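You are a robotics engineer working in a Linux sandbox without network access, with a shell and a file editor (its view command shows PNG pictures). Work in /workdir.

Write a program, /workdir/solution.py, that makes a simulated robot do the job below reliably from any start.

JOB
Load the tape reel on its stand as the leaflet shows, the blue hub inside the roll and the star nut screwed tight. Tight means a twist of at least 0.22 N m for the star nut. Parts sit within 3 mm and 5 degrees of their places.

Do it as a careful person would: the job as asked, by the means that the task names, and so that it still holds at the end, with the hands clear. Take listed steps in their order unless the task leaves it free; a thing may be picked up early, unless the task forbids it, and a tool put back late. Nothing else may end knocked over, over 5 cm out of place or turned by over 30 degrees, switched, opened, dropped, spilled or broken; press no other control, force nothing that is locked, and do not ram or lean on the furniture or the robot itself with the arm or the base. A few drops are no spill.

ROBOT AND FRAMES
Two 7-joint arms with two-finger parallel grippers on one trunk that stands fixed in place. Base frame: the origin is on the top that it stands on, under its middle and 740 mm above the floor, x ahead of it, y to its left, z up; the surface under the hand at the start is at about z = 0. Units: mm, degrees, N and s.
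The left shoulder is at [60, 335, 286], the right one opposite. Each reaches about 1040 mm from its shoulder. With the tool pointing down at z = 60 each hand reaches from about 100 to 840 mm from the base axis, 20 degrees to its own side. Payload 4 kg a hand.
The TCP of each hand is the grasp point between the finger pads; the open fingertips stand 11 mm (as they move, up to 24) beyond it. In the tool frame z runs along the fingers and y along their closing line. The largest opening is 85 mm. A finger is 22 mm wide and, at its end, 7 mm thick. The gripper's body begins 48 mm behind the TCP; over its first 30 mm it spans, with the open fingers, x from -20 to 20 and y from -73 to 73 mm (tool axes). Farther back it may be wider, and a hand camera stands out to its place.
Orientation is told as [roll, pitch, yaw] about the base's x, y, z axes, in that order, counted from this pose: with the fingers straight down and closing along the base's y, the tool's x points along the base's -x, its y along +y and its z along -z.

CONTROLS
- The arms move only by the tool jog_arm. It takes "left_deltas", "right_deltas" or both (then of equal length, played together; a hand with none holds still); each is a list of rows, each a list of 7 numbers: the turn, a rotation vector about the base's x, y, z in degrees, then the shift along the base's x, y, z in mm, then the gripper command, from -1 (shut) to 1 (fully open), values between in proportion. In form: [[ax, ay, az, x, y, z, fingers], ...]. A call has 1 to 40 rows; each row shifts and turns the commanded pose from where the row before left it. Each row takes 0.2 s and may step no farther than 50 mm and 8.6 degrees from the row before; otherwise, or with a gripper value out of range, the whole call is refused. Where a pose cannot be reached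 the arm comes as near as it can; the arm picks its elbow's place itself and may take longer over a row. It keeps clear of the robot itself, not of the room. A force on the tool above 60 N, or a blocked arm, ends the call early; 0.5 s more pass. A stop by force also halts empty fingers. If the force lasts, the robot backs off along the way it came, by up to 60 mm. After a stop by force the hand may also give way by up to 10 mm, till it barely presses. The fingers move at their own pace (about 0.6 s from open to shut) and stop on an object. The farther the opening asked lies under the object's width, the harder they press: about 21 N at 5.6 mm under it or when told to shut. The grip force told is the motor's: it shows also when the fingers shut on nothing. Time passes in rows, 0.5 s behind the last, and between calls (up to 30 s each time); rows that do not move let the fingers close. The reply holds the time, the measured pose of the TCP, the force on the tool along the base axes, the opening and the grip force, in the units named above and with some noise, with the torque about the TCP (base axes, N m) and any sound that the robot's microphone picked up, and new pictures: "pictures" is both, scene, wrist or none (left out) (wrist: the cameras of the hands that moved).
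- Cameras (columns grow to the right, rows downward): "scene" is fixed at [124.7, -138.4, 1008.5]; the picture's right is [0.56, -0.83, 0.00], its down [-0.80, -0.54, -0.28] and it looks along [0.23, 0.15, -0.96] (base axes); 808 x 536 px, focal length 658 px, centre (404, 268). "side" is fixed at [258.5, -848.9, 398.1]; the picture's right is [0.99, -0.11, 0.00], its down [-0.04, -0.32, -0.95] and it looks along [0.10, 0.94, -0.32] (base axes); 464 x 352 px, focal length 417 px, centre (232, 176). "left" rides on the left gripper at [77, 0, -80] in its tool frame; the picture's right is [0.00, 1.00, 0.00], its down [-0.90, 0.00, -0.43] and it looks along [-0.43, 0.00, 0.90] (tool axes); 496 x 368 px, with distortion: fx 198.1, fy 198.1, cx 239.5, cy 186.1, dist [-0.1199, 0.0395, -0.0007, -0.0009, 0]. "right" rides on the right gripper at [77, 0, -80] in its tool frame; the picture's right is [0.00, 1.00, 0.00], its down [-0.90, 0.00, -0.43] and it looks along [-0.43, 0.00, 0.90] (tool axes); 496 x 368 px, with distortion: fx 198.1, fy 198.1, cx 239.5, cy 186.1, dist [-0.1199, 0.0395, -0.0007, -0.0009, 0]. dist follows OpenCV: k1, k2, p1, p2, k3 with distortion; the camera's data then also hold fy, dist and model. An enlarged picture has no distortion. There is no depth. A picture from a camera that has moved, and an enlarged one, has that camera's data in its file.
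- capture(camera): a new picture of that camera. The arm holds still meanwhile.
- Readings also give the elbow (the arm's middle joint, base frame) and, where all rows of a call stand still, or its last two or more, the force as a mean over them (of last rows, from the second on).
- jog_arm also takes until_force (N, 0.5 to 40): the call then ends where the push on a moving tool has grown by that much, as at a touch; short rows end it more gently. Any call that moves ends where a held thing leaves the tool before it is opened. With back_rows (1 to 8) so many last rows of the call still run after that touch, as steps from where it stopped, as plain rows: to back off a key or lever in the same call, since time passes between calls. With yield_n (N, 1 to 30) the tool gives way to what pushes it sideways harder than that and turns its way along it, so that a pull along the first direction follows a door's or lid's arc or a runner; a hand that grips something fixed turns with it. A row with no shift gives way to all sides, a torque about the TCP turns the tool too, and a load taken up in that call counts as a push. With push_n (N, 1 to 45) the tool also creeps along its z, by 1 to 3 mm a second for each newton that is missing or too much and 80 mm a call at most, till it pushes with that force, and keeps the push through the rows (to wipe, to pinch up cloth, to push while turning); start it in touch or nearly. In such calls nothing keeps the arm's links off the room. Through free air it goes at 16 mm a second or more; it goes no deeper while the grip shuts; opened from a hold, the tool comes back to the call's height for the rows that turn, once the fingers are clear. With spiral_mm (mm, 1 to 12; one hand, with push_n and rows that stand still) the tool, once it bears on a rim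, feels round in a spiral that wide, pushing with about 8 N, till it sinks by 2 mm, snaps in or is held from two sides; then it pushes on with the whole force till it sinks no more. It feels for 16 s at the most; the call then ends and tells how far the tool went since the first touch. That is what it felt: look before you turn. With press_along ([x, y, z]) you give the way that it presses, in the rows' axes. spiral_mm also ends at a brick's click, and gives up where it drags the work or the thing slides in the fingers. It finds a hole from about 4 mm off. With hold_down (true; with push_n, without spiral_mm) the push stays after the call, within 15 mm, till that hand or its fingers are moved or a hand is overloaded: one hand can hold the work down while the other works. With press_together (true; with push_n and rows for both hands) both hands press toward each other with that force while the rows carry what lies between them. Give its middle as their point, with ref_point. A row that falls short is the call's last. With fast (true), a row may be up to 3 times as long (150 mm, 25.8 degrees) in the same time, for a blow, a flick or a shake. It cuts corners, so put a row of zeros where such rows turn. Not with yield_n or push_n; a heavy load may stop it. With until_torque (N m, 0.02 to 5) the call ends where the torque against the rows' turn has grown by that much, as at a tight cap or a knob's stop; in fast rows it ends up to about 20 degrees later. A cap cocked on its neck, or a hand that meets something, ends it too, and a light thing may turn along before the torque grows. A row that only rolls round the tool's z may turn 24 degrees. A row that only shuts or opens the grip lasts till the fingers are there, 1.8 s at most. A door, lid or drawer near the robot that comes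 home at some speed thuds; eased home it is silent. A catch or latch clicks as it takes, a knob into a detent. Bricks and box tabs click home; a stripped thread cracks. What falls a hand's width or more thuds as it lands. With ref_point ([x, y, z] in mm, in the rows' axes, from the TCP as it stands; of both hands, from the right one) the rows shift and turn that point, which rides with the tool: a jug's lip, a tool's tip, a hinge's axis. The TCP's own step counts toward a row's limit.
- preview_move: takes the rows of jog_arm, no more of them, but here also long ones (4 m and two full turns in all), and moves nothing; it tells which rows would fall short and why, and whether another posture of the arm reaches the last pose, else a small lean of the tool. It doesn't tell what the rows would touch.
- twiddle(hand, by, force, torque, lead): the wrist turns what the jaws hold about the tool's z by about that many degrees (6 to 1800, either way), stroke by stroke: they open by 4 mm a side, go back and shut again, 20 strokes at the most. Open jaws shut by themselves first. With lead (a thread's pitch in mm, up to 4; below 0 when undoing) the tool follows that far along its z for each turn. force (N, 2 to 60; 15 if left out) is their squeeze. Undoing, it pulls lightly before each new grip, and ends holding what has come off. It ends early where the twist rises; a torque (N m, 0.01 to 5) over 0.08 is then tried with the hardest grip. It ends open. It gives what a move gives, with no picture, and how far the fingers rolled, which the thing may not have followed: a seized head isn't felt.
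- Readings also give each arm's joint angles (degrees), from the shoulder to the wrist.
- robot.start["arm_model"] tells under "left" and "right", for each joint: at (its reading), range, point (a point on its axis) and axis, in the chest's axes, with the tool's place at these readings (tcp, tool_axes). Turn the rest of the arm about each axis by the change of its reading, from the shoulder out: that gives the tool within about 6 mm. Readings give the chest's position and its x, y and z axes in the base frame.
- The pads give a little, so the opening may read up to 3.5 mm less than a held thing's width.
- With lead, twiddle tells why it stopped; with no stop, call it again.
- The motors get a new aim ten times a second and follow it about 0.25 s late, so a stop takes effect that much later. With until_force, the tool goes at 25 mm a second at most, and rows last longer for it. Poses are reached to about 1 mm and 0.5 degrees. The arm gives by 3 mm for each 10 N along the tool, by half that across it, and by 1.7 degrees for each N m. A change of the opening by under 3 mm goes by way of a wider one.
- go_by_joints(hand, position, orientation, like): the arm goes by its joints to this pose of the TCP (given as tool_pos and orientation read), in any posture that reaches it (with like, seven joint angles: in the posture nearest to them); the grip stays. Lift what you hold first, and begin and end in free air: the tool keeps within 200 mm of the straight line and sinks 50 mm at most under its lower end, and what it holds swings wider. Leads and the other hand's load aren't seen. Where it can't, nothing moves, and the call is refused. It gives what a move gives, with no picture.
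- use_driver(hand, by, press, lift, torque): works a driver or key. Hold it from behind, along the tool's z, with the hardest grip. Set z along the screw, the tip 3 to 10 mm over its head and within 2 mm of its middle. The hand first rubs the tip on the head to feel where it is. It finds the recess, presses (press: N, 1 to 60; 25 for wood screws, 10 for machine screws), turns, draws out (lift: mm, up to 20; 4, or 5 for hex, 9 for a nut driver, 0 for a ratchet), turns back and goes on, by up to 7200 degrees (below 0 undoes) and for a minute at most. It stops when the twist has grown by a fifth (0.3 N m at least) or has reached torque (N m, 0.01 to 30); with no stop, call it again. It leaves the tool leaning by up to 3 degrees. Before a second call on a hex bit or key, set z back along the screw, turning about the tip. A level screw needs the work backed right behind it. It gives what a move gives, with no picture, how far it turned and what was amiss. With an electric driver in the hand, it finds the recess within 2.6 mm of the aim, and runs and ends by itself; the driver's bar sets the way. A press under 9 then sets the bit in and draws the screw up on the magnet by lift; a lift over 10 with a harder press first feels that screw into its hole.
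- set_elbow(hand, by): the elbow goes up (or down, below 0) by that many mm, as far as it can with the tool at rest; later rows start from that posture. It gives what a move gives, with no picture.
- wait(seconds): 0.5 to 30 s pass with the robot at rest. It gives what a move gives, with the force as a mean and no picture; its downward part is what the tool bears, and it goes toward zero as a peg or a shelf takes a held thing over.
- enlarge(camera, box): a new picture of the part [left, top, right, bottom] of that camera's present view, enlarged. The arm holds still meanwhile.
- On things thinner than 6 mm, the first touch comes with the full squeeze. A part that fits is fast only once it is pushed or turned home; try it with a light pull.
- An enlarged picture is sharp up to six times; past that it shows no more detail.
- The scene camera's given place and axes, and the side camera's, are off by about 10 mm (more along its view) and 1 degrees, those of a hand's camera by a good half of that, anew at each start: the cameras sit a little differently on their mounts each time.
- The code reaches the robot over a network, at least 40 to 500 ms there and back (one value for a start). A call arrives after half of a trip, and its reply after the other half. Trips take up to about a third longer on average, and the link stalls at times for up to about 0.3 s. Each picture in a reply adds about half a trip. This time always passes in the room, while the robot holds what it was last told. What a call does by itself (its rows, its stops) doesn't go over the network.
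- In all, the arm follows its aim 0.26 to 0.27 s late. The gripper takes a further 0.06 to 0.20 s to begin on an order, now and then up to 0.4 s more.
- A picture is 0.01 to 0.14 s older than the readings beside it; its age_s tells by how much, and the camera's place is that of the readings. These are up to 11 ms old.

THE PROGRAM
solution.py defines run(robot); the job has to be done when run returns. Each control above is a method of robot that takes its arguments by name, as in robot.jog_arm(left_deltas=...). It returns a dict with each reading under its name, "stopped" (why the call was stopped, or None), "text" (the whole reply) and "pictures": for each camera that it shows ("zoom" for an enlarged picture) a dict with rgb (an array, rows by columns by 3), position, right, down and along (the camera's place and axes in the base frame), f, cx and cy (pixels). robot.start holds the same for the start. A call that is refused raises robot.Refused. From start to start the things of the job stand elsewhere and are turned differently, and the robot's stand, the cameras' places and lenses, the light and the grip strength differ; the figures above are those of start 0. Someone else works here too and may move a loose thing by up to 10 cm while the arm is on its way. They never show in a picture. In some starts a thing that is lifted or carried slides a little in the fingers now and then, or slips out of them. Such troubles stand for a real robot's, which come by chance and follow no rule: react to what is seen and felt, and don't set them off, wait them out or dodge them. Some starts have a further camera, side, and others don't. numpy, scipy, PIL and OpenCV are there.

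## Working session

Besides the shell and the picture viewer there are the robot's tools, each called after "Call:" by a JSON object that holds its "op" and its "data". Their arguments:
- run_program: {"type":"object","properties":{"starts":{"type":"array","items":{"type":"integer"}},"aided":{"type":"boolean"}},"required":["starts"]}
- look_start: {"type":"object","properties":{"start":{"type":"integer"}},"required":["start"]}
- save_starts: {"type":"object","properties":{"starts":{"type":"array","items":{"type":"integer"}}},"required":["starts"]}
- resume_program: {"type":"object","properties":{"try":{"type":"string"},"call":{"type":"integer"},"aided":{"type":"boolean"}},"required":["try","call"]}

Start 0 reads:
time_s: 0.0
left_tool_pos: [441.3, 128.7, 280.6]
left_orientation: [0.0, 0.0, 0.0]
left_contact_force: [-0.5, -0.3, -0.5]
left_ft_torque: [0.02, 0.0, 0.0]
left_finger_gap: 85.5
left_grip_force: 0.0
left_joint angles: [3.8, 21.8, -34.2, 88.5, 12.6, 73.6, 140.3]
left_elbow: [211.7, 327.0, 679.1]
right_tool_pos: [460.0, -289.7, 346.9]
right_orientation: [0.0, -0.1, 0.0]
right_contact_force: [-0.5, 0.6, 0.6]
right_ft_torque: [-0.03, -0.01, 0.01]
right_finger_gap: 85.2
right_grip_force: 0.1
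right_joint angles: [-42.0, 29.9, -78.6, 83.6, 29.3, 89.8, 145.1]
right_elbow: [204.3, -474.4, 653.7]
chest position: [0.0, -0.0, 285.7]
chest axes: [[1.0, 0.0004, 0.0], [-0.0004, 1.0, 0.0], [0.0, 0.0, 1.0]]
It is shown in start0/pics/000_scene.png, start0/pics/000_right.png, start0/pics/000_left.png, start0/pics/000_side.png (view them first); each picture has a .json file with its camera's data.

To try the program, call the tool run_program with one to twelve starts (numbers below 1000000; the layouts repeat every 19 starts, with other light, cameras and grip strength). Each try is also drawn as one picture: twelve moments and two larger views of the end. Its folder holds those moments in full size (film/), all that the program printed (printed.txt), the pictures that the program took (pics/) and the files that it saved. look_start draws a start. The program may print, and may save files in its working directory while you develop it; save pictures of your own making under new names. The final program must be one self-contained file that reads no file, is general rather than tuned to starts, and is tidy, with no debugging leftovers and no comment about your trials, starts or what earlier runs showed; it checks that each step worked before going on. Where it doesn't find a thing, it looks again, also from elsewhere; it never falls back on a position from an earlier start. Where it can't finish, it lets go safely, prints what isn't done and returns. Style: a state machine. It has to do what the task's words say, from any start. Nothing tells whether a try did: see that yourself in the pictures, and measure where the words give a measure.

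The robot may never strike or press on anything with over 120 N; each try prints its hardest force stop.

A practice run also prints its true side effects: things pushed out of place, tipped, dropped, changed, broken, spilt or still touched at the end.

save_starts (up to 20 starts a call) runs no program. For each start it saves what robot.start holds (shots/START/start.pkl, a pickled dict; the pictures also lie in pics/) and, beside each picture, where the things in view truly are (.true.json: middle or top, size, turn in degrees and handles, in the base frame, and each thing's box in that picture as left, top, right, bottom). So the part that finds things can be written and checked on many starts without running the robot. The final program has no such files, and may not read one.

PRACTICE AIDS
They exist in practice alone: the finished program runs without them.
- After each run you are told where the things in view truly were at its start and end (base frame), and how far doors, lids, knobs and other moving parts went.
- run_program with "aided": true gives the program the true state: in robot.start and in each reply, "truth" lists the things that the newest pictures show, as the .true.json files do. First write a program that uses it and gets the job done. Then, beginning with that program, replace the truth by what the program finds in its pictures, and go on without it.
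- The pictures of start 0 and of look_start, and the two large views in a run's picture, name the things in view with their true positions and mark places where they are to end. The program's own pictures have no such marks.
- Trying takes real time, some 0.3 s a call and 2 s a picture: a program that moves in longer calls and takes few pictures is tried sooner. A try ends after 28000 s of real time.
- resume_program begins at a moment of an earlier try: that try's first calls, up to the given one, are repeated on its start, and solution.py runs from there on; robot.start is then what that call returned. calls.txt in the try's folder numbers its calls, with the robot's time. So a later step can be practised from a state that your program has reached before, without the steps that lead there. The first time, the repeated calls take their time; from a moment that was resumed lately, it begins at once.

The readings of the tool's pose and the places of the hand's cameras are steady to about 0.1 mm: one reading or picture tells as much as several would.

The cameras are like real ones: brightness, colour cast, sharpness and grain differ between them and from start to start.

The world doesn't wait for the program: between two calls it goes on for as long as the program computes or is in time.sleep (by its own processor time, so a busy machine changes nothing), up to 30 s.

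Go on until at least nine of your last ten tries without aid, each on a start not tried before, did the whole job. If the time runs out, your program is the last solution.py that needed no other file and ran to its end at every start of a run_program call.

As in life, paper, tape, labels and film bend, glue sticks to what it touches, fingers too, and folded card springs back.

```bash
cd /workdir; ls -laR . | head -50; cat start0/pics/*.json
```

```text
.:
total 16
drwxr-xr-x  4 agent agent 4096 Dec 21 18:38 .
drwxr-xr-x 22 root  root  4096 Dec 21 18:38 ..
drwxr-xr-x  2 agent agent 4096 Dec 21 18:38 pics
drwxr-xr-x  3 agent agent 4096 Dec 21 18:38 start0

./pics:
total 8
drwxr-xr-x 2 agent agent 4096 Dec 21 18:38 .
drwxr-xr-x 4 agent agent 4096 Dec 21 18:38 ..

./start0:
total 12
drwxr-xr-x 3 agent agent 4096 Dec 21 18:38 .
drwxr-xr-x 4 agent agent 4096 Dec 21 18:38 ..
drwxr-xr-x 2 agent agent 4096 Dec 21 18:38 pics

./start0/pics:
total 1276
drwxr-xr-x 2 agent agent   4096 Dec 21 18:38 .
drwxr-xr-x 3 agent agent   4096 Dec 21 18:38 ..
-rw-r--r-- 1 agent agent    274 Jan  1  1970 000_left.json
-rw-r--r-- 1 agent agent 242858 Jan  1  1970 000_left.png
-rw-r--r-- 1 agent agent    271 Jan  1  1970 000_right.json
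-rw-r--r-- 1 agent agent 222900 Jan  1  1970 000_right.png
-rw-r--r-- 1 agent agent    197 Jan  1  1970 000_scene.json
-rw-r--r-- 1 agent agent 558026 Jan  1  1970 000_scene.png
-rw-r--r-- 1 agent agent    196 Jan  1  1970 000_side.json
-rw-r--r-- 1 agent agent 248374 Jan  1  1970 000_side.png
{"position": [364.5, 129.2, 361.2], "right": [-0.0005, 1.0, -0.0008], "down": [0.9024, 0.0008, 0.4309], "along": [0.4309, -0.0005, -0.9024], "f": 198.1, "cx": 239.5, "cy": 186.1, "fy": 198.1, "dist": [-0.1199, 0.0395, -0.0007, -0.0009, 0], "model": "radial", "age_s": 0.015}{"position": [382.9, -289.0, 427.1], "right": [0.0003, 1.0, 0.0001], "down": [0.9018, -0.0002, 0.4322], "along": [0.4322, -0.0, -0.9018], "f": 198.1, "cx": 239.5, "cy": 186.1, "fy": 198.1, "dist": [-0.1199, 0.0395, -0.0007, -0.0009, 0], "model": "radial", "age_s": 0.047}{"position": [124.7, -138.4, 1008.5], "right": [0.5574, -0.8302, 0.0], "down": [-0.7976, -0.5355, -0.2774], "along": [0.2303, 0.1546, -0.9608], "f": 658.4, "cx": 404.0, "cy": 268.0, "age_s": 0.062}{"position": [258.5, -848.9, 398.1], "right": [0.9939, -0.1107, 0.0], "down": [-0.0358, -0.3214, -0.9463], "along": [0.1047, 0.9405, -0.3234], "f": 416.6, "cx": 232.0, "cy": 176.0, "age_s": 0.066}
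```

View /workdir/start0/pics/000_scene.png

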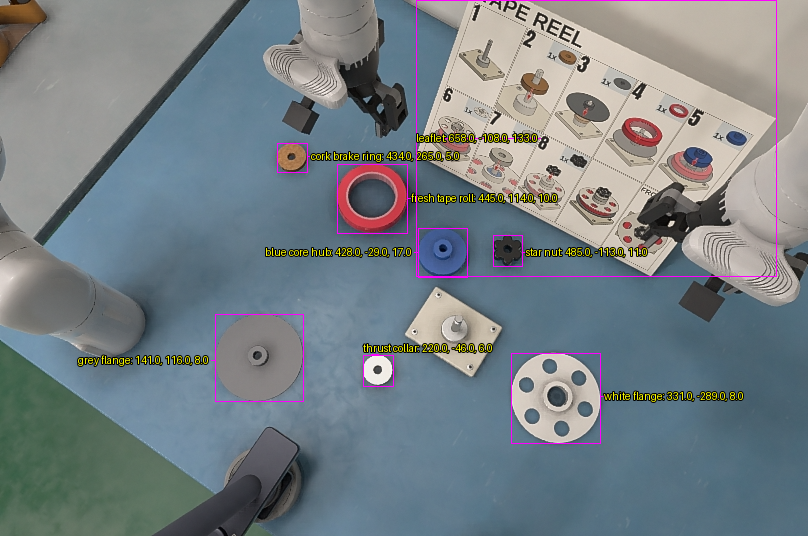

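View /workdir/start0/pics/000_right.png

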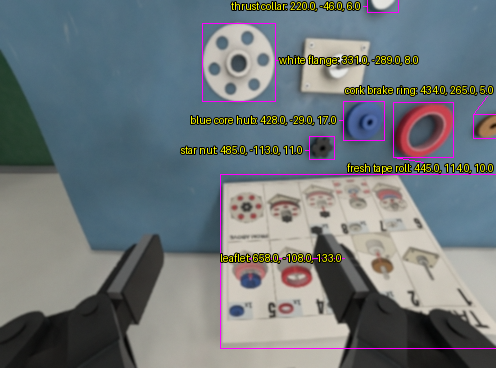

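View /workdir/start0/pics/000_left.png

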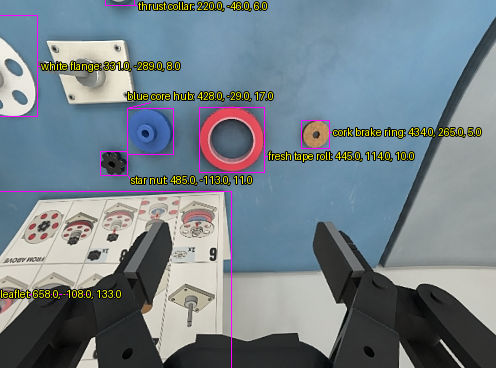

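View /workdir/start0/pics/000_side.png

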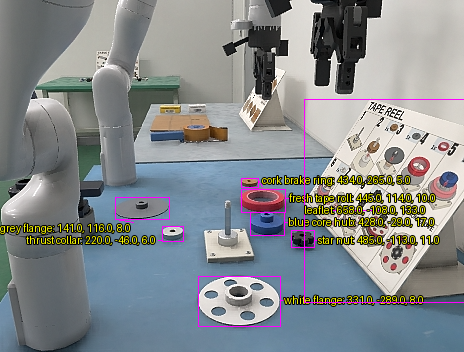

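Call:
{"op": "save_starts", "data": {"starts": [0,1,2,3,4,5,6,7,8,9,10,11,12,13,14,15,16,17,18]}}

```text
shots/0: start.pkl, pics/000_scene.true.json, pics/000_right.true.json, pics/000_left.true.json, pics/000_side.true.json
shots/1: start.pkl, pics/000_scene.true.json, pics/000_right.true.json, pics/000_left.true.json, pics/000_side.true.json
shots/2: start.pkl, pics/000_scene.true.json, pics/000_right.true.json, pics/000_left.true.json, pics/000_side.true.json
shots/3: start.pkl, pics/000_scene.true.json, pics/000_right.true.json, pics/000_left.true.json, pics/000_side.true.json
shots/4: start.pkl, pics/000_scene.true.json, pics/000_right.true.json, pics/000_left.true.json, pics/000_side.true.json
shots/5: start.pkl, pics/000_scene.true.json, pics/000_right.true.json, pics/000_left.true.json, pics/000_side.true.json
shots/6: start.pkl, pics/000_scene.true.json, pics/000_right.true.json, pics/000_left.true.json, pics/000_side.true.json
shots/7: start.pkl, pics/000_scene.true.json, pics/000_right.true.json, pics/000_left.true.json, pics/000_side.true.json
shots/8: start.pkl, pics/000_scene.true.json, pics/000_right.true.json, pics/000_left.true.json, pics/000_side.true.json
shots/9: start.pkl, pics/000_scene.true.json, pics/000_right.true.json, pics/000_left.true.json, pics/000_side.true.json
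shots/10: start.pkl, pics/000_scene.true.json, pics/000_right.true.json, pics/000_left.true.json, pics/000_side.true.json
shots/11: start.pkl, pics/000_scene.true.json, pics/000_right.true.json, pics/000_left.true.json, pics/000_side.true.json
shots/12: start.pkl, pics/000_scene.true.json, pics/000_right.true.json, pics/000_left.true.json, pics/000_side.true.json
shots/13: start.pkl, pics/000_scene.true.json, pics/000_right.true.json, pics/000_left.true.json, pics/000_side.true.json
shots/14: start.pkl, pics/000_scene.true.json, pics/000_right.true.json, pics/000_left.true.json, pics/000_side.true.json
shots/15: start.pkl, pics/000_scene.true.json, pics/000_right.true.json, pics/000_left.true.json, pics/000_side.true.json
shots/16: start.pkl, pics/000_scene.true.json, pics/000_right.true.json, pics/000_left.true.json, pics/000_side.true.json
shots/17: start.pkl, pics/000_scene.true.json, pics/000_right.true.json, pics/000_left.true.json, pics/000_side.true.json
shots/18: start.pkl, pics/000_scene.true.json, pics/000_right.true.json, pics/000_left.true.json, pics/000_side.true.json
```

```bash
cd /workdir; ls shots shots/0 shots/0/pics; cat shots/0/pics/*scene*.true.json; nproc; free -g; python3 -c "import cv2,scipy,numpy,sys;print(cv2.__version__,scipy.__version__,numpy.__version__,sys.version)"; pip list 2>/dev/null
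```

```text
shots:
0
1
10
11
12
13
14
15
16
17
18
2
3
4
5
6
7
8
9

shots/0:
pics
start.pkl

shots/0/pics:
000_left.json
000_left.png
000_left.true.json
000_right.json
000_right.png
000_right.true.json
000_scene.json
000_scene.png
000_scene.true.json
000_side.json
000_side.png
000_side.true.json
{"time_s": 0.0, "things": [{"name": "cork brake ring", "centre": [434.0, 265.0, 5.0], "size": [48.0, 48.0, 10.0], "yaw": 2.0, "tilt": 0, "foot_top_z": [0.0, 10.0], "box": [277, 143, 307, 172]}, {"name": "grey flange", "centre": [141.0, 116.0, 8.0], "size": [132.0, 132.0, 16.0], "yaw": 73.0, "tilt": 0, "foot_top_z": [0.0, 16.0], "box": [215, 314, 303, 401]}, {"name": "fresh tape roll", "centre": [445.0, 114.0, 10.0], "size": [112.0, 112.0, 20.0], "yaw": 163.0, "tilt": 0, "foot_top_z": [0.0, 20.0], "box": [337, 164, 407, 233]}, {"name": "blue core hub", "centre": [428.0, -29.0, 17.0], "size": [75.0, 75.0, 34.0], "yaw": -91.0, "tilt": 0, "foot_top_z": [0.0, 34.0], "box": [418, 228, 467, 277]}, {"name": "white flange", "centre": [331.0, -289.0, 8.0], "size": [132.0, 132.0, 16.0], "yaw": -20.0, "tilt": 0, "foot_top_z": [0.0, 16.0], "box": [511, 353, 600, 443]}, {"name": "thrust collar", "centre": [220.0, -46.0, 6.0], "size": [44.0, 44.0, 12.0], "yaw": 100.0, "tilt": 0, "foot_top_z": [0.0, 12.0], "box": [363, 355, 393, 386]}, {"name": "star nut", "centre": [485.0, -113.0, 11.0], "size": [48.0, 43.0, 21.0], "yaw": -89.0, "tilt": 0, "foot_top_z": [0.0, 21.0], "box": [493, 235, 522, 266]}, {"name": "leaflet", "centre": [658.0, -108.0, 133.0], "size": [420.0, 193.0, 265.0], "yaw": -87.0, "tilt": 0, "foot_top_z": [0.0, 265.0], "box": [416, 0, 776, 276]}]}2
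               total        used        free      shared  buff/cache   available
Mem:               3           0           3           0           0           3
Swap:              0           0           0
4.12.0 1.16.1 2.3.5 3.13.15 (main, Aug  5 2026, 12:25:43) [GCC 15.3.0]
```

```bash
cd /workdir; mkdir -p w; cat > w/a.py <<'E'
import pickle,json,numpy as np,cv2
np.set_printoptions(precision=3,suppress=True,linewidth=200)
s=pickle.load(open('shots/0/start.pkl','rb'))
for k,v in s.items():
    if k=='pictures':
        for c,p in v.items(): print(c,{a:(b if a!='rgb' else b.shape) for a,b in p.items()})
    else: print(k,repr(v))
ims=[]
for i in range(19):
    s=pickle.load(open(f'shots/{i}/start.pkl','rb'))
    t=json.load(open(f'shots/{i}/pics/000_scene.true.json'))
    print(i,s['left_tool_pos'],s['right_tool_pos'],s['pictures']['scene']['position'],s['pictures']['scene']['f'],s['pictures']['scene']['rgb'].shape, s.get('chest position'),s['pictures']['left']['rgb'].shape,s['pictures']['left']['f'])
    for x in t['things']: print('    ',x['name'],x['centre'],x['size'],x['yaw'],x['tilt'],x['foot_top_z'])
    im=s['pictures']['scene']['rgb'][:,:,::-1].copy()
    im=cv2.resize(im,(808,536))
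    cv2.putText(im,str(i),(10,40),0,1.3,(0,255,255),2)
    ims.append(im)
ims.append(ims[0]*0)
for j in range(5):
    a=ims[4*j:4*j+4]
    cv2.imwrite(f'w/m{j}.png',np.vstack([np.hstack(a[:2]),np.hstack(a[2:])]))
E
python3 w/a.py
```

```text
stopped None
text 'time_s: 0.0\nleft_tool_pos: [441.3, 128.7, 280.6]\nleft_orientation: [0.0, 0.0, 0.0]\nleft_contact_force: [-0.5, -0.3, -0.5]\nleft_ft_torque: [0.02, 0.0, 0.0]\nleft_finger_gap: 85.5\nleft_grip_force: 0.0\nleft_joint angles: [3.8, 21.8, -34.2, 88.5, 12.6, 73.6, 140.3]\nleft_elbow: [211.7, 327.0, 679.1]\nright_tool_pos: [460.0, -289.7, 346.9]\nright_orientation: [0.0, -0.1, 0.0]\nright_contact_force: [-0.5, 0.6, 0.6]\nright_ft_torque: [-0.03, -0.01, 0.01]\nright_finger_gap: 85.2\nright_grip_force: 0.1\nright_joint angles: [-42.0, 29.9, -78.6, 83.6, 29.3, 89.8, 145.1]\nright_elbow: [204.3, -474.4, 653.7]\nchest position: [0.0, -0.0, 285.7]\nchest axes: [[1.0, 0.0004, 0.0], [-0.0004, 1.0, 0.0], [0.0, 0.0, 1.0]]'
time_s 0.0
left_tool_pos [441.3, 128.7, 280.6]
left_orientation [0.0, 0.0, 0.0]
left_contact_force [-0.5, -0.3, -0.5]
left_ft_torque [0.02, 0.0, 0.0]
left_finger_gap 85.5
left_grip_force 0.0
left_joint angles [3.8, 21.8, -34.2, 88.5, 12.6, 73.6, 140.3]
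left_elbow [211.7, 327.0, 679.1]
right_tool_pos [460.0, -289.7, 346.9]
right_orientation [0.0, -0.1, 0.0]
right_contact_force [-0.5, 0.6, 0.6]
right_ft_torque [-0.03, -0.01, 0.01]
right_finger_gap 85.2
right_grip_force 0.1
right_joint angles [-42.0, 29.9, -78.6, 83.6, 29.3, 89.8, 145.1]
right_elbow [204.3, -474.4, 653.7]
chest position [0.0, -0.0, 285.7]
chest axes [[1.0, 0.0004, 0.0], [-0.0004, 1.0, 0.0], [0.0, 0.0, 1.0]]
scene {'position': array([ 124.7, -138.4, 1008.5]), 'right': array([ 0.557, -0.83 ,  0.   ]), 'down': array([-0.798, -0.535, -0.277]), 'along': array([ 0.23 ,  0.155, -0.961]), 'f': 658.4, 'cx': 404.0, 'cy': 268.0, 'age_s': 0.062, 'rgb': (536, 808, 3)}
right {'position': array([ 382.9, -289. ,  427.1]), 'right': array([0., 1., 0.]), 'down': array([ 0.902, -0.   ,  0.432]), 'along': array([ 0.432, -0.   , -0.902]), 'f': 198.1, 'cx': 239.5, 'cy': 186.1, 'fy': 198.1, 'dist': array([-0.12 ,  0.04 , -0.001, -0.001,  0.   ]), 'model': 'radial', 'age_s': 0.047, 'rgb': (368, 496, 3)}
left {'position': array([364.5, 129.2, 361.2]), 'right': array([-0.001,  1.   , -0.001]), 'down': array([0.902, 0.001, 0.431]), 'along': array([ 0.431, -0.001, -0.902]), 'f': 198.1, 'cx': 239.5, 'cy': 186.1, 'fy': 198.1, 'dist': array([-0.12 ,  0.04 , -0.001, -0.001,  0.   ]), 'model': 'radial', 'age_s': 0.015, 'rgb': (368, 496, 3)}
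side {'position': array([ 258.5, -848.9,  398.1]), 'right': array([ 0.994, -0.111,  0.   ]), 'down': array([-0.036, -0.321, -0.946]), 'along': array([ 0.105,  0.941, -0.323]), 'f': 416.6, 'cx': 232.0, 'cy': 176.0, 'age_s': 0.066, 'rgb': (352, 464, 3)}
arm_model {'left': {'at': [3.83, 21.83, -34.17, 88.49, 12.58, 73.55, 140.33], 'range': [[-175.0, 175.0], [-126.0, 126.0], [-175.0, 175.0], [2.0, 145.0], [-175.0, 175.0], [-117.0, 117.0], [-175.0, 175.0]], 'point': [[60.0, 330.0, -128.3], [60.4, 335.4, 0.0], [138.8, 336.5, 195.3], [213.2, 326.2, 392.0], [363.5, 193.6, 334.3], [441.6, 128.7, 304.3], [441.5, 128.5, 136.8]], 'axis': [[0.0, 0.0, -1.0], [0.0668, 0.9978, 0.0], [0.371, -0.0248, 0.9283], [0.5754, 0.7908, -0.2088], [0.7384, -0.612, -0.2831], [0.6381, 0.7699, 0.0], [0.0001, -0.0001, -1.0]], 'slides': [False, False, False, False, False, False, False], 'tcp': [441.5, 128.5, -5.2], 'tool_axes': [[-1.0, -0.0002, -0.0001], [-0.0002, 1.0, -0.0001], [0.0001, -0.0001, -1.0]]}, 'right': {'at': [-42.01, 29.94, -78.56, 83.55, 29.31, 89.83, 145.08], 'range': [[-175.0, 175.0], [-126.0, 126.0], [-175.0, 175.0], [2.0, 145.0], [-175.0, 175.0], [-117.0, 117.0], [-175.0, 175.0]], 'point': [[60.0, -330.0, -128.3], [56.4, -334.0, 0.0], [130.2, -409.0, 182.3], [205.0, -474.7, 367.8], [372.8, -350.9, 370.6], [459.6, -290.2, 370.5], [459.8, -289.9, 203.1]], 'axis': [[0.0, 0.0, 1.0], [0.6692, 0.7431, 0.0], [-0.3709, 0.334, -0.8665], [-0.4984, 0.7157, 0.4892], [-0.8203, -0.5719, 0.0011], [-0.5719, 0.8203, -0.0003], [-0.0017, -0.0008, 1.0]], 'slides': [False, False, False, False, False, False, False], 'tcp': [460.0, -289.8, 61.0], 'tool_axes': [[-1.0, 0.0007, -0.0017], [0.0007, 1.0, 0.0008], [0.0017, 0.0008, -1.0]]}}
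0 [441.3, 128.7, 280.6] [460.0, -289.7, 346.9] [ 124.7 -138.4 1008.5] 658.4 (536, 808, 3) [0.0, -0.0, 285.7] (368, 496, 3) 198.1
     cork brake ring [434.0, 265.0, 5.0] [48.0, 48.0, 10.0] 2.0 0 [0.0, 10.0]
     grey flange [141.0, 116.0, 8.0] [132.0, 132.0, 16.0] 73.0 0 [0.0, 16.0]
     fresh tape roll [445.0, 114.0, 10.0] [112.0, 112.0, 20.0] 163.0 0 [0.0, 20.0]
     blue core hub [428.0, -29.0, 17.0] [75.0, 75.0, 34.0] -91.0 0 [0.0, 34.0]
     white flange [331.0, -289.0, 8.0] [132.0, 132.0, 16.0] -20.0 0 [0.0, 16.0]
     thrust collar [220.0, -46.0, 6.0] [44.0, 44.0, 12.0] 100.0 0 [0.0, 12.0]
     star nut [485.0, -113.0, 11.0] [48.0, 43.0, 21.0] -89.0 0 [0.0, 21.0]
     leaflet [658.0, -108.0, 133.0] [420.0, 193.0, 265.0] -87.0 0 [0.0, 265.0]
1 [382.5, 255.1, 312.9] [375.6, -22.3, 366.5] [  75.5  252.9 1102.9] 693.0 (536, 808, 3) [0.2, 0.1, 285.7] (368, 496, 3) 198.1
     cork brake ring [305.0, 64.0, 5.0] [48.0, 48.0, 10.0] 22.0 0 [0.0, 10.0]
     grey flange [462.0, 529.0, 8.0] [132.0, 132.0, 16.0] -108.0 0 [0.0, 16.0]
     fresh tape roll [370.0, 344.0, 10.0] [112.0, 112.0, 20.0] -115.0 0 [0.0, 20.0]
     blue core hub [209.0, 383.0, 17.0] [75.0, 75.0, 34.0] -179.0 0 [0.0, 34.0]
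     white flange [155.0, -130.0, 8.0] [132.0, 132.0, 16.0] -103.0 0 [0.0, 16.0]
     thrust collar [399.0, 52.0, 6.0] [44.0, 44.0, 12.0] 32.0 0 [0.0, 12.0]
     star nut [362.0, -36.0, 11.0] [48.0, 43.0, 21.0] -64.0 0 [0.0, 21.0]
     leaflet [649.0, 177.0, 133.0] [420.0, 193.0, 265.0] -87.0 0 [0.0, 265.0]
2 [414.3, 199.5, 340.0] [485.0, -245.1, 283.2] [ 333.3 -295.9 1069.7] 570.2 (536, 808, 3) [-0.0, -0.1, 285.6] (368, 496, 3) 198.1
     cork brake ring [311.0, -79.0, 5.0] [48.0, 48.0, 10.0] -166.0 0 [0.0, 10.0]
     grey flange [165.0, -100.0, 8.0] [132.0, 132.0, 16.0] 161.0 0 [0.0, 16.0]
     fresh tape roll [234.0, 86.0, 10.0] [112.0, 112.0, 20.0] 157.0 0 [0.0, 20.0]
     blue core hub [694.0, 108.0, 17.0] [75.0, 75.0, 34.0] 117.0 0 [0.0, 34.0]
     white flange [813.0, -134.0, 8.0] [132.0, 132.0, 16.0] 177.0 0 [0.0, 16.0]
     thrust collar [634.0, -31.0, 6.0] [44.0, 44.0, 12.0] -51.0 0 [0.0, 12.0]
     star nut [410.0, 76.0, 11.0] [48.0, 43.0, 21.0] 49.0 0 [0.0, 21.0]
     leaflet [455.0, 311.0, 133.0] [420.0, 193.0, 265.0] 5.0 0 [0.0, 265.0]
3 [327.4, 185.0, 380.4] [445.8, -112.9, 285.9] [  76.7   80.2 1038.5] 727.0 (536, 808, 3) [-0.1, 0.2, 285.8] (368, 496, 3) 198.1
     cork brake ring [430.0, 130.0, 5.0] [48.0, 48.0, 10.0] -133.0 0 [0.0, 10.0]
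     grey flange [248.0, 307.0, 8.0] [132.0, 132.0, 16.0] -81.0 0 [0.0, 16.0]
     fresh tape roll [448.0, 277.0, 10.0] [112.0, 112.0, 20.0] -73.0 0 [0.0, 20.0]
     blue core hub [205.0, -13.0, 17.0] [75.0, 75.0, 34.0] -1.0 0 [0.0, 34.0]
     white flange [296.0, -269.0, 8.0] [132.0, 132.0, 16.0] -111.0 0 [0.0, 16.0]
     thrust collar [210.0, 133.0, 6.0] [44.0, 44.0, 12.0] 38.0 0 [0.0, 12.0]
     star nut [469.0, -86.0, 11.0] [48.0, 43.0, 21.0] 3.0 0 [0.0, 21.0]
     leaflet [659.0, 33.0, 133.0] [420.0, 193.0, 265.0] -86.0 0 [0.0, 265.0]
4 [479.3, 389.2, 300.6] [374.4, -36.8, 289.1] [ 615.7   26.5 1125.4] 571.2 (536, 808, 3) [0.1, 0.0, 285.7] (368, 496, 3) 198.1
     cork brake ring [276.0, 242.0, 5.0] [48.0, 48.0, 10.0] 146.0 0 [0.0, 10.0]
     grey flange [361.0, 387.0, 8.0] [132.0, 132.0, 16.0] -94.0 0 [0.0, 16.0]
     fresh tape roll [410.0, 228.0, 10.0] [112.0, 112.0, 20.0] -91.0 0 [0.0, 20.0]
     blue core hub [186.0, 89.0, 17.0] [75.0, 75.0, 34.0] -152.0 0 [0.0, 34.0]
     white flange [574.0, -203.0, 8.0] [132.0, 132.0, 16.0] 132.0 0 [0.0, 16.0]
     thrust collar [445.0, -49.0, 6.0] [44.0, 44.0, 12.0] 104.0 0 [0.0, 12.0]
     star nut [414.0, 62.0, 11.0] [48.0, 43.0, 21.0] -19.0 0 [0.0, 21.0]
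     leaflet [632.0, 155.0, 133.0] [420.0, 193.0, 265.0] -81.0 0 [0.0, 265.0]
5 [475.4, 333.2, 353.4] [442.7, -123.6, 307.4] [ 589.1 -241.8 1093.3] 734.7 (536, 808, 3) [0.1, 0.0, 285.9] (368, 496, 3) 198.1
     cork brake ring [421.0, 99.0, 5.0] [48.0, 48.0, 10.0] -20.0 0 [0.0, 10.0]
     grey flange [241.0, -217.0, 8.0] [132.0, 132.0, 16.0] 22.0 0 [0.0, 16.0]
     fresh tape roll [312.0, 98.0, 10.0] [112.0, 112.0, 20.0] -174.0 0 [0.0, 20.0]
     blue core hub [529.0, -209.0, 17.0] [75.0, 75.0, 34.0] 30.0 0 [0.0, 34.0]
     white flange [756.0, 171.0, 8.0] [132.0, 132.0, 16.0] 175.0 0 [0.0, 16.0]
     thrust collar [568.0, -48.0, 6.0] [44.0, 44.0, 12.0] -49.0 0 [0.0, 12.0]
     star nut [596.0, 49.0, 11.0] [48.0, 43.0, 21.0] -105.0 0 [0.0, 21.0]
     leaflet [408.0, 313.0, 133.0] [420.0, 193.0, 265.0] -5.0 0 [0.0, 265.0]
6 [430.1, 162.8, 299.8] [499.1, -215.6, 292.3] [ 174.8 -216.4 1050.1] 595.7 (536, 808, 3) [0.1, 0.1, 285.9] (368, 496, 3) 198.1
     cork brake ring [434.0, -139.0, 5.0] [48.0, 48.0, 10.0] 36.0 0 [0.0, 10.0]
     grey flange [191.0, -7.0, 8.0] [132.0, 132.0, 16.0] -40.0 0 [0.0, 16.0]
     fresh tape roll [426.0, 118.0, 10.0] [112.0, 112.0, 20.0] -179.0 0 [0.0, 20.0]
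     blue core hub [680.0, -102.0, 17.0] [75.0, 75.0, 34.0] -106.0 0 [0.0, 34.0]
     white flange [732.0, 70.0, 8.0] [132.0, 132.0, 16.0] -104.0 0 [0.0, 16.0]
     thrust collar [560.0, 83.0, 6.0] [44.0, 44.0, 12.0] 33.0 0 [0.0, 12.0]
     star nut [517.0, -150.0, 11.0] [48.0, 43.0, 21.0] 145.0 0 [0.0, 21.0]
     leaflet [435.0, 317.0, 133.0] [420.0, 193.0, 265.0] -4.0 0 [0.0, 265.0]
7 [418.0, 191.7, 283.7] [438.9, -137.2, 307.6] [  14.8 -117.6 1030. ] 692.5 (536, 808, 3) [0.2, 0.1, 285.7] (368, 496, 3) 198.1
     cork brake ring [465.0, 214.0, 5.0] [48.0, 48.0, 10.0] -2.0 0 [0.0, 10.0]
     grey flange [420.0, 380.0, 8.0] [132.0, 132.0, 16.0] 26.0 0 [0.0, 16.0]
     fresh tape roll [447.0, -7.0, 10.0] [112.0, 112.0, 20.0] 81.0 0 [0.0, 20.0]
     blue core hub [230.0, 192.0, 17.0] [75.0, 75.0, 34.0] -118.0 0 [0.0, 34.0]
     white flange [307.0, -226.0, 8.0] [132.0, 132.0, 16.0] 16.0 0 [0.0, 16.0]
     thrust collar [196.0, -33.0, 6.0] [44.0, 44.0, 12.0] -146.0 0 [0.0, 12.0]
     star nut [211.0, 76.0, 11.0] [48.0, 43.0, 21.0] -17.0 0 [0.0, 21.0]
     leaflet [654.0, 117.0, 133.0] [420.0, 193.0, 265.0] -89.0 0 [0.0, 265.0]
8 [386.0, 250.3, 308.6] [359.2, -111.4, 387.5] [ 374.6    3.9 1193.5] 604.4 (536, 808, 3) [0.1, -0.0, 285.7] (368, 496, 3) 198.1
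     cork brake ring [440.0, 92.0, 5.0] [48.0, 48.0, 10.0] 147.0 0 [0.0, 10.0]
     grey flange [446.0, 424.0, 8.0] [132.0, 132.0, 16.0] 107.0 0 [0.0, 16.0]
     fresh tape roll [217.0, 242.0, 10.0] [112.0, 112.0, 20.0] 35.0 0 [0.0, 20.0]
     blue core hub [156.0, 92.0, 17.0] [75.0, 75.0, 34.0] -10.0 0 [0.0, 34.0]
     white flange [477.0, -276.0, 8.0] [132.0, 132.0, 16.0] 40.0 0 [0.0, 16.0]
     thrust collar [153.0, 0.0, 6.0] [44.0, 44.0, 12.0] 147.0 0 [0.0, 12.0]
     star nut [371.0, 211.0, 11.0] [48.0, 43.0, 21.0] -102.0 0 [0.0, 21.0]
     leaflet [660.0, 61.0, 133.0] [420.0, 193.0, 265.0] -93.0 0 [0.0, 265.0]
9 [390.2, 243.4, 381.3] [374.6, -33.1, 340.3] [-153.   110.2 1111.9] 736.3 (536, 808, 3) [0.0, 0.1, 285.7] (368, 496, 3) 198.1
     cork brake ring [185.0, 222.0, 5.0] [48.0, 48.0, 10.0] 135.0 0 [0.0, 10.0]
     grey flange [271.0, 467.0, 8.0] [132.0, 132.0, 16.0] -60.0 0 [0.0, 16.0]
     fresh tape roll [384.0, 297.0, 10.0] [112.0, 112.0, 20.0] 94.0 0 [0.0, 20.0]
     blue core hub [400.0, 160.0, 17.0] [75.0, 75.0, 34.0] -138.0 0 [0.0, 34.0]
     white flange [324.0, -286.0, 8.0] [132.0, 132.0, 16.0] 34.0 0 [0.0, 16.0]
     thrust collar [377.0, -62.0, 6.0] [44.0, 44.0, 12.0] -134.0 0 [0.0, 12.0]
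     star nut [285.0, -12.0, 11.0] [48.0, 43.0, 21.0] 147.0 0 [0.0, 21.0]
     leaflet [580.0, 67.0, 133.0] [420.0, 193.0, 265.0] -89.0 0 [0.0, 265.0]
10 [434.9, 149.1, 293.8] [404.6, -218.3, 320.5] [ 540.5  223.2 1044.1] 689.8 (536, 808, 3) [-0.0, 0.1, 285.8] (368, 496, 3) 198.1
     cork brake ring [511.0, -98.0, 5.0] [48.0, 48.0, 10.0] 98.0 0 [0.0, 10.0]
     grey flange [713.0, 148.0, 8.0] [132.0, 132.0, 16.0] -120.0 0 [0.0, 16.0]
     fresh tape roll [695.0, -48.0, 10.0] [112.0, 112.0, 20.0] 180.0 0 [0.0, 20.0]
     blue core hub [551.0, 127.0, 17.0] [75.0, 75.0, 34.0] 129.0 0 [0.0, 34.0]
     white flange [241.0, -60.0, 8.0] [132.0, 132.0, 16.0] 21.0 0 [0.0, 16.0]
     thrust collar [398.0, 127.0, 6.0] [44.0, 44.0, 12.0] 141.0 0 [0.0, 12.0]
     star nut [392.0, -25.0, 11.0] [48.0, 43.0, 21.0] -24.0 0 [0.0, 21.0]
     leaflet [500.0, -320.0, 133.0] [420.0, 193.0, 265.0] -177.0 0 [0.0, 265.0]
11 [455.2, 297.3, 324.4] [453.1, -78.9, 320.7] [ 100.6  -46.3 1146.5] 675.8 (536, 808, 3) [-0.1, -0.1, 285.8] (368, 496, 3) 198.1
     cork brake ring [173.0, 243.0, 5.0] [48.0, 48.0, 10.0] 30.0 0 [0.0, 10.0]
     grey flange [316.0, 420.0, 8.0] [132.0, 132.0, 16.0] -103.0 0 [0.0, 16.0]
     fresh tape roll [422.0, 250.0, 10.0] [112.0, 112.0, 20.0] -90.0 0 [0.0, 20.0]
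     blue core hub [221.0, -26.0, 17.0] [75.0, 75.0, 34.0] -173.0 0 [0.0, 34.0]
     white flange [447.0, -217.0, 8.0] [132.0, 132.0, 16.0] -132.0 0 [0.0, 16.0]
     thrust collar [234.0, 125.0, 6.0] [44.0, 44.0, 12.0] -36.0 0 [0.0, 12.0]
     star nut [471.0, 106.0, 11.0] [48.0, 43.0, 21.0] -116.0 0 [0.0, 21.0]
     leaflet [668.0, 119.0, 133.0] [420.0, 193.0, 265.0] -86.0 0 [0.0, 265.0]
12 [363.9, 94.9, 340.2] [495.2, -224.5, 287.6] [ 707.9 -337.4 1078.1] 557.6 (536, 808, 3) [-0.0, 0.0, 285.9] (368, 496, 3) 198.1
     cork brake ring [440.0, -192.0, 5.0] [48.0, 48.0, 10.0] -87.0 0 [0.0, 10.0]
     grey flange [211.0, -185.0, 8.0] [132.0, 132.0, 16.0] -159.0 0 [0.0, 16.0]
     fresh tape roll [244.0, 66.0, 10.0] [112.0, 112.0, 20.0] 13.0 0 [0.0, 20.0]
     blue core hub [702.0, -13.0, 17.0] [75.0, 75.0, 34.0] 71.0 0 [0.0, 34.0]
     white flange [866.0, -69.0, 8.0] [132.0, 132.0, 16.0] -130.0 0 [0.0, 16.0]
     thrust collar [599.0, -104.0, 6.0] [44.0, 44.0, 12.0] -109.0 0 [0.0, 12.0]
     star nut [378.0, 95.0, 11.0] [48.0, 43.0, 21.0] -157.0 0 [0.0, 21.0]
     leaflet [529.0, 282.0, 133.0] [420.0, 193.0, 265.0] -3.0 0 [0.0, 265.0]
13 [380.2, 258.5, 381.8] [453.7, -72.8, 299.0] [  -2.1  -15.2 1035.4] 628.3 (536, 808, 3) [-0.0, 0.1, 285.8] (368, 496, 3) 198.1
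     cork brake ring [237.0, 26.0, 5.0] [48.0, 48.0, 10.0] 84.0 0 [0.0, 10.0]
     grey flange [188.0, 293.0, 8.0] [132.0, 132.0, 16.0] -89.0 0 [0.0, 16.0]
     fresh tape roll [408.0, 276.0, 10.0] [112.0, 112.0, 20.0] 179.0 0 [0.0, 20.0]
     blue core hub [344.0, -51.0, 17.0] [75.0, 75.0, 34.0] 88.0 0 [0.0, 34.0]
     white flange [300.0, -218.0, 8.0] [132.0, 132.0, 16.0] -131.0 0 [0.0, 16.0]
     thrust collar [474.0, 90.0, 6.0] [44.0, 44.0, 12.0] -161.0 0 [0.0, 12.0]
     star nut [191.0, 113.0, 11.0] [48.0, 43.0, 21.0] -164.0 0 [0.0, 21.0]
     leaflet [643.0, 199.0, 133.0] [420.0, 193.0, 265.0] -82.0 0 [0.0, 265.0]
14 [454.5, 431.7, 311.4] [376.2, -1.8, 337.6] [ -43.   -48.7 1064.2] 559.2 (536, 808, 3) [0.1, -0.1, 285.8] (368, 496, 3) 198.1
     cork brake ring [186.0, 198.0, 5.0] [48.0, 48.0, 10.0] 155.0 0 [0.0, 10.0]
     grey flange [253.0, 439.0, 8.0] [132.0, 132.0, 16.0] 0.0 0 [0.0, 16.0]
     fresh tape roll [451.0, 232.0, 10.0] [112.0, 112.0, 20.0] 8.0 0 [0.0, 20.0]
     blue core hub [399.0, 95.0, 17.0] [75.0, 75.0, 34.0] -131.0 0 [0.0, 34.0]
     white flange [370.0, -172.0, 8.0] [132.0, 132.0, 16.0] 26.0 0 [0.0, 16.0]
     thrust collar [408.0, 425.0, 6.0] [44.0, 44.0, 12.0] -138.0 0 [0.0, 12.0]
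     star nut [143.0, 30.0, 11.0] [48.0, 43.0, 21.0] 102.0 0 [0.0, 21.0]
     leaflet [648.0, 248.0, 133.0] [420.0, 193.0, 265.0] -95.0 0 [0.0, 265.0]
15 [439.7, 134.3, 323.0] [417.4, -192.7, 368.8] [ 666.6 -352.5 1025.6] 545.1 (536, 808, 3) [0.1, 0.1, 285.7] (368, 496, 3) 198.1
     cork brake ring [450.0, -151.0, 5.0] [48.0, 48.0, 10.0] -176.0 0 [0.0, 10.0]
     grey flange [190.0, -134.0, 8.0] [132.0, 132.0, 16.0] 158.0 0 [0.0, 16.0]
     fresh tape roll [212.0, 83.0, 10.0] [112.0, 112.0, 20.0] 128.0 0 [0.0, 20.0]
     blue core hub [614.0, -2.0, 17.0] [75.0, 75.0, 34.0] -86.0 0 [0.0, 34.0]
     white flange [790.0, -65.0, 8.0] [132.0, 132.0, 16.0] -72.0 0 [0.0, 16.0]
     thrust collar [408.0, 129.0, 6.0] [44.0, 44.0, 12.0] 166.0 0 [0.0, 12.0]
     star nut [693.0, 140.0, 11.0] [48.0, 43.0, 21.0] -142.0 0 [0.0, 21.0]
     leaflet [576.0, 305.0, 133.0] [420.0, 193.0, 265.0] 6.0 0 [0.0, 265.0]
16 [399.2, 228.0, 328.2] [440.3, -132.0, 327.7] [ 788.9 -213.8 1090.1] 529.7 (536, 808, 3) [0.1, -0.1, 285.8] (368, 496, 3) 198.1
     cork brake ring [442.0, 119.0, 5.0] [48.0, 48.0, 10.0] -22.0 0 [0.0, 10.0]
     grey flange [310.0, -177.0, 8.0] [132.0, 132.0, 16.0] -15.0 0 [0.0, 16.0]
     fresh tape roll [316.0, 25.0, 10.0] [112.0, 112.0, 20.0] -12.0 0 [0.0, 20.0]
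     blue core hub [604.0, -35.0, 17.0] [75.0, 75.0, 34.0] 61.0 0 [0.0, 34.0]
     white flange [763.0, 183.0, 8.0] [132.0, 132.0, 16.0] -100.0 0 [0.0, 16.0]
     thrust collar [508.0, -101.0, 6.0] [44.0, 44.0, 12.0] 176.0 0 [0.0, 12.0]
     star nut [705.0, -184.0, 11.0] [48.0, 43.0, 21.0] -25.0 0 [0.0, 21.0]
     leaflet [423.0, 300.0, 133.0] [420.0, 193.0, 265.0] 8.0 0 [0.0, 265.0]
17 [434.6, 150.2, 300.0] [484.2, -246.9, 323.6] [ 577.5 -247.9 1094.6] 672.8 (536, 808, 3) [-0.1, 0.2, 285.8] (368, 496, 3) 198.1
     cork brake ring [318.0, -87.0, 5.0] [48.0, 48.0, 10.0] 130.0 0 [0.0, 10.0]
     grey flange [139.0, -11.0, 8.0] [132.0, 132.0, 16.0] -96.0 0 [0.0, 16.0]
     fresh tape roll [386.0, 86.0, 10.0] [112.0, 112.0, 20.0] 167.0 0 [0.0, 20.0]
     blue core hub [503.0, -165.0, 17.0] [75.0, 75.0, 34.0] 77.0 0 [0.0, 34.0]
     white flange [825.0, -6.0, 8.0] [132.0, 132.0, 16.0] -17.0 0 [0.0, 16.0]
     thrust collar [604.0, -129.0, 6.0] [44.0, 44.0, 12.0] 21.0 0 [0.0, 12.0]
     star nut [695.0, 50.0, 11.0] [48.0, 43.0, 21.0] 23.0 0 [0.0, 21.0]
     leaflet [515.0, 308.0, 133.0] [420.0, 193.0, 265.0] -2.0 0 [0.0, 265.0]
18 [373.1, 268.7, 382.8] [367.0, -83.8, 366.3] [ 713.4  331.7 1082.9] 588.1 (536, 808, 3) [0.1, 0.1, 285.7] (368, 496, 3) 198.1
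     cork brake ring [567.0, 118.0, 5.0] [48.0, 48.0, 10.0] 15.0 0 [0.0, 10.0]
     grey flange [887.0, 31.0, 8.0] [132.0, 132.0, 16.0] 118.0 0 [0.0, 16.0]
     fresh tape roll [600.0, -91.0, 10.0] [112.0, 112.0, 20.0] 178.0 0 [0.0, 20.0]
     blue core hub [696.0, 27.0, 17.0] [75.0, 75.0, 34.0] 171.0 0 [0.0, 34.0]
     white flange [245.0, 64.0, 8.0] [132.0, 132.0, 16.0] -38.0 0 [0.0, 16.0]
     thrust collar [320.0, -105.0, 6.0] [44.0, 44.0, 12.0] 115.0 0 [0.0, 12.0]
     star nut [475.0, 197.0, 11.0] [48.0, 43.0, 21.0] -25.0 0 [0.0, 21.0]
     leaflet [453.0, -281.0, 133.0] [420.0, 193.0, 265.0] -179.0 0 [0.0, 265.0]
```

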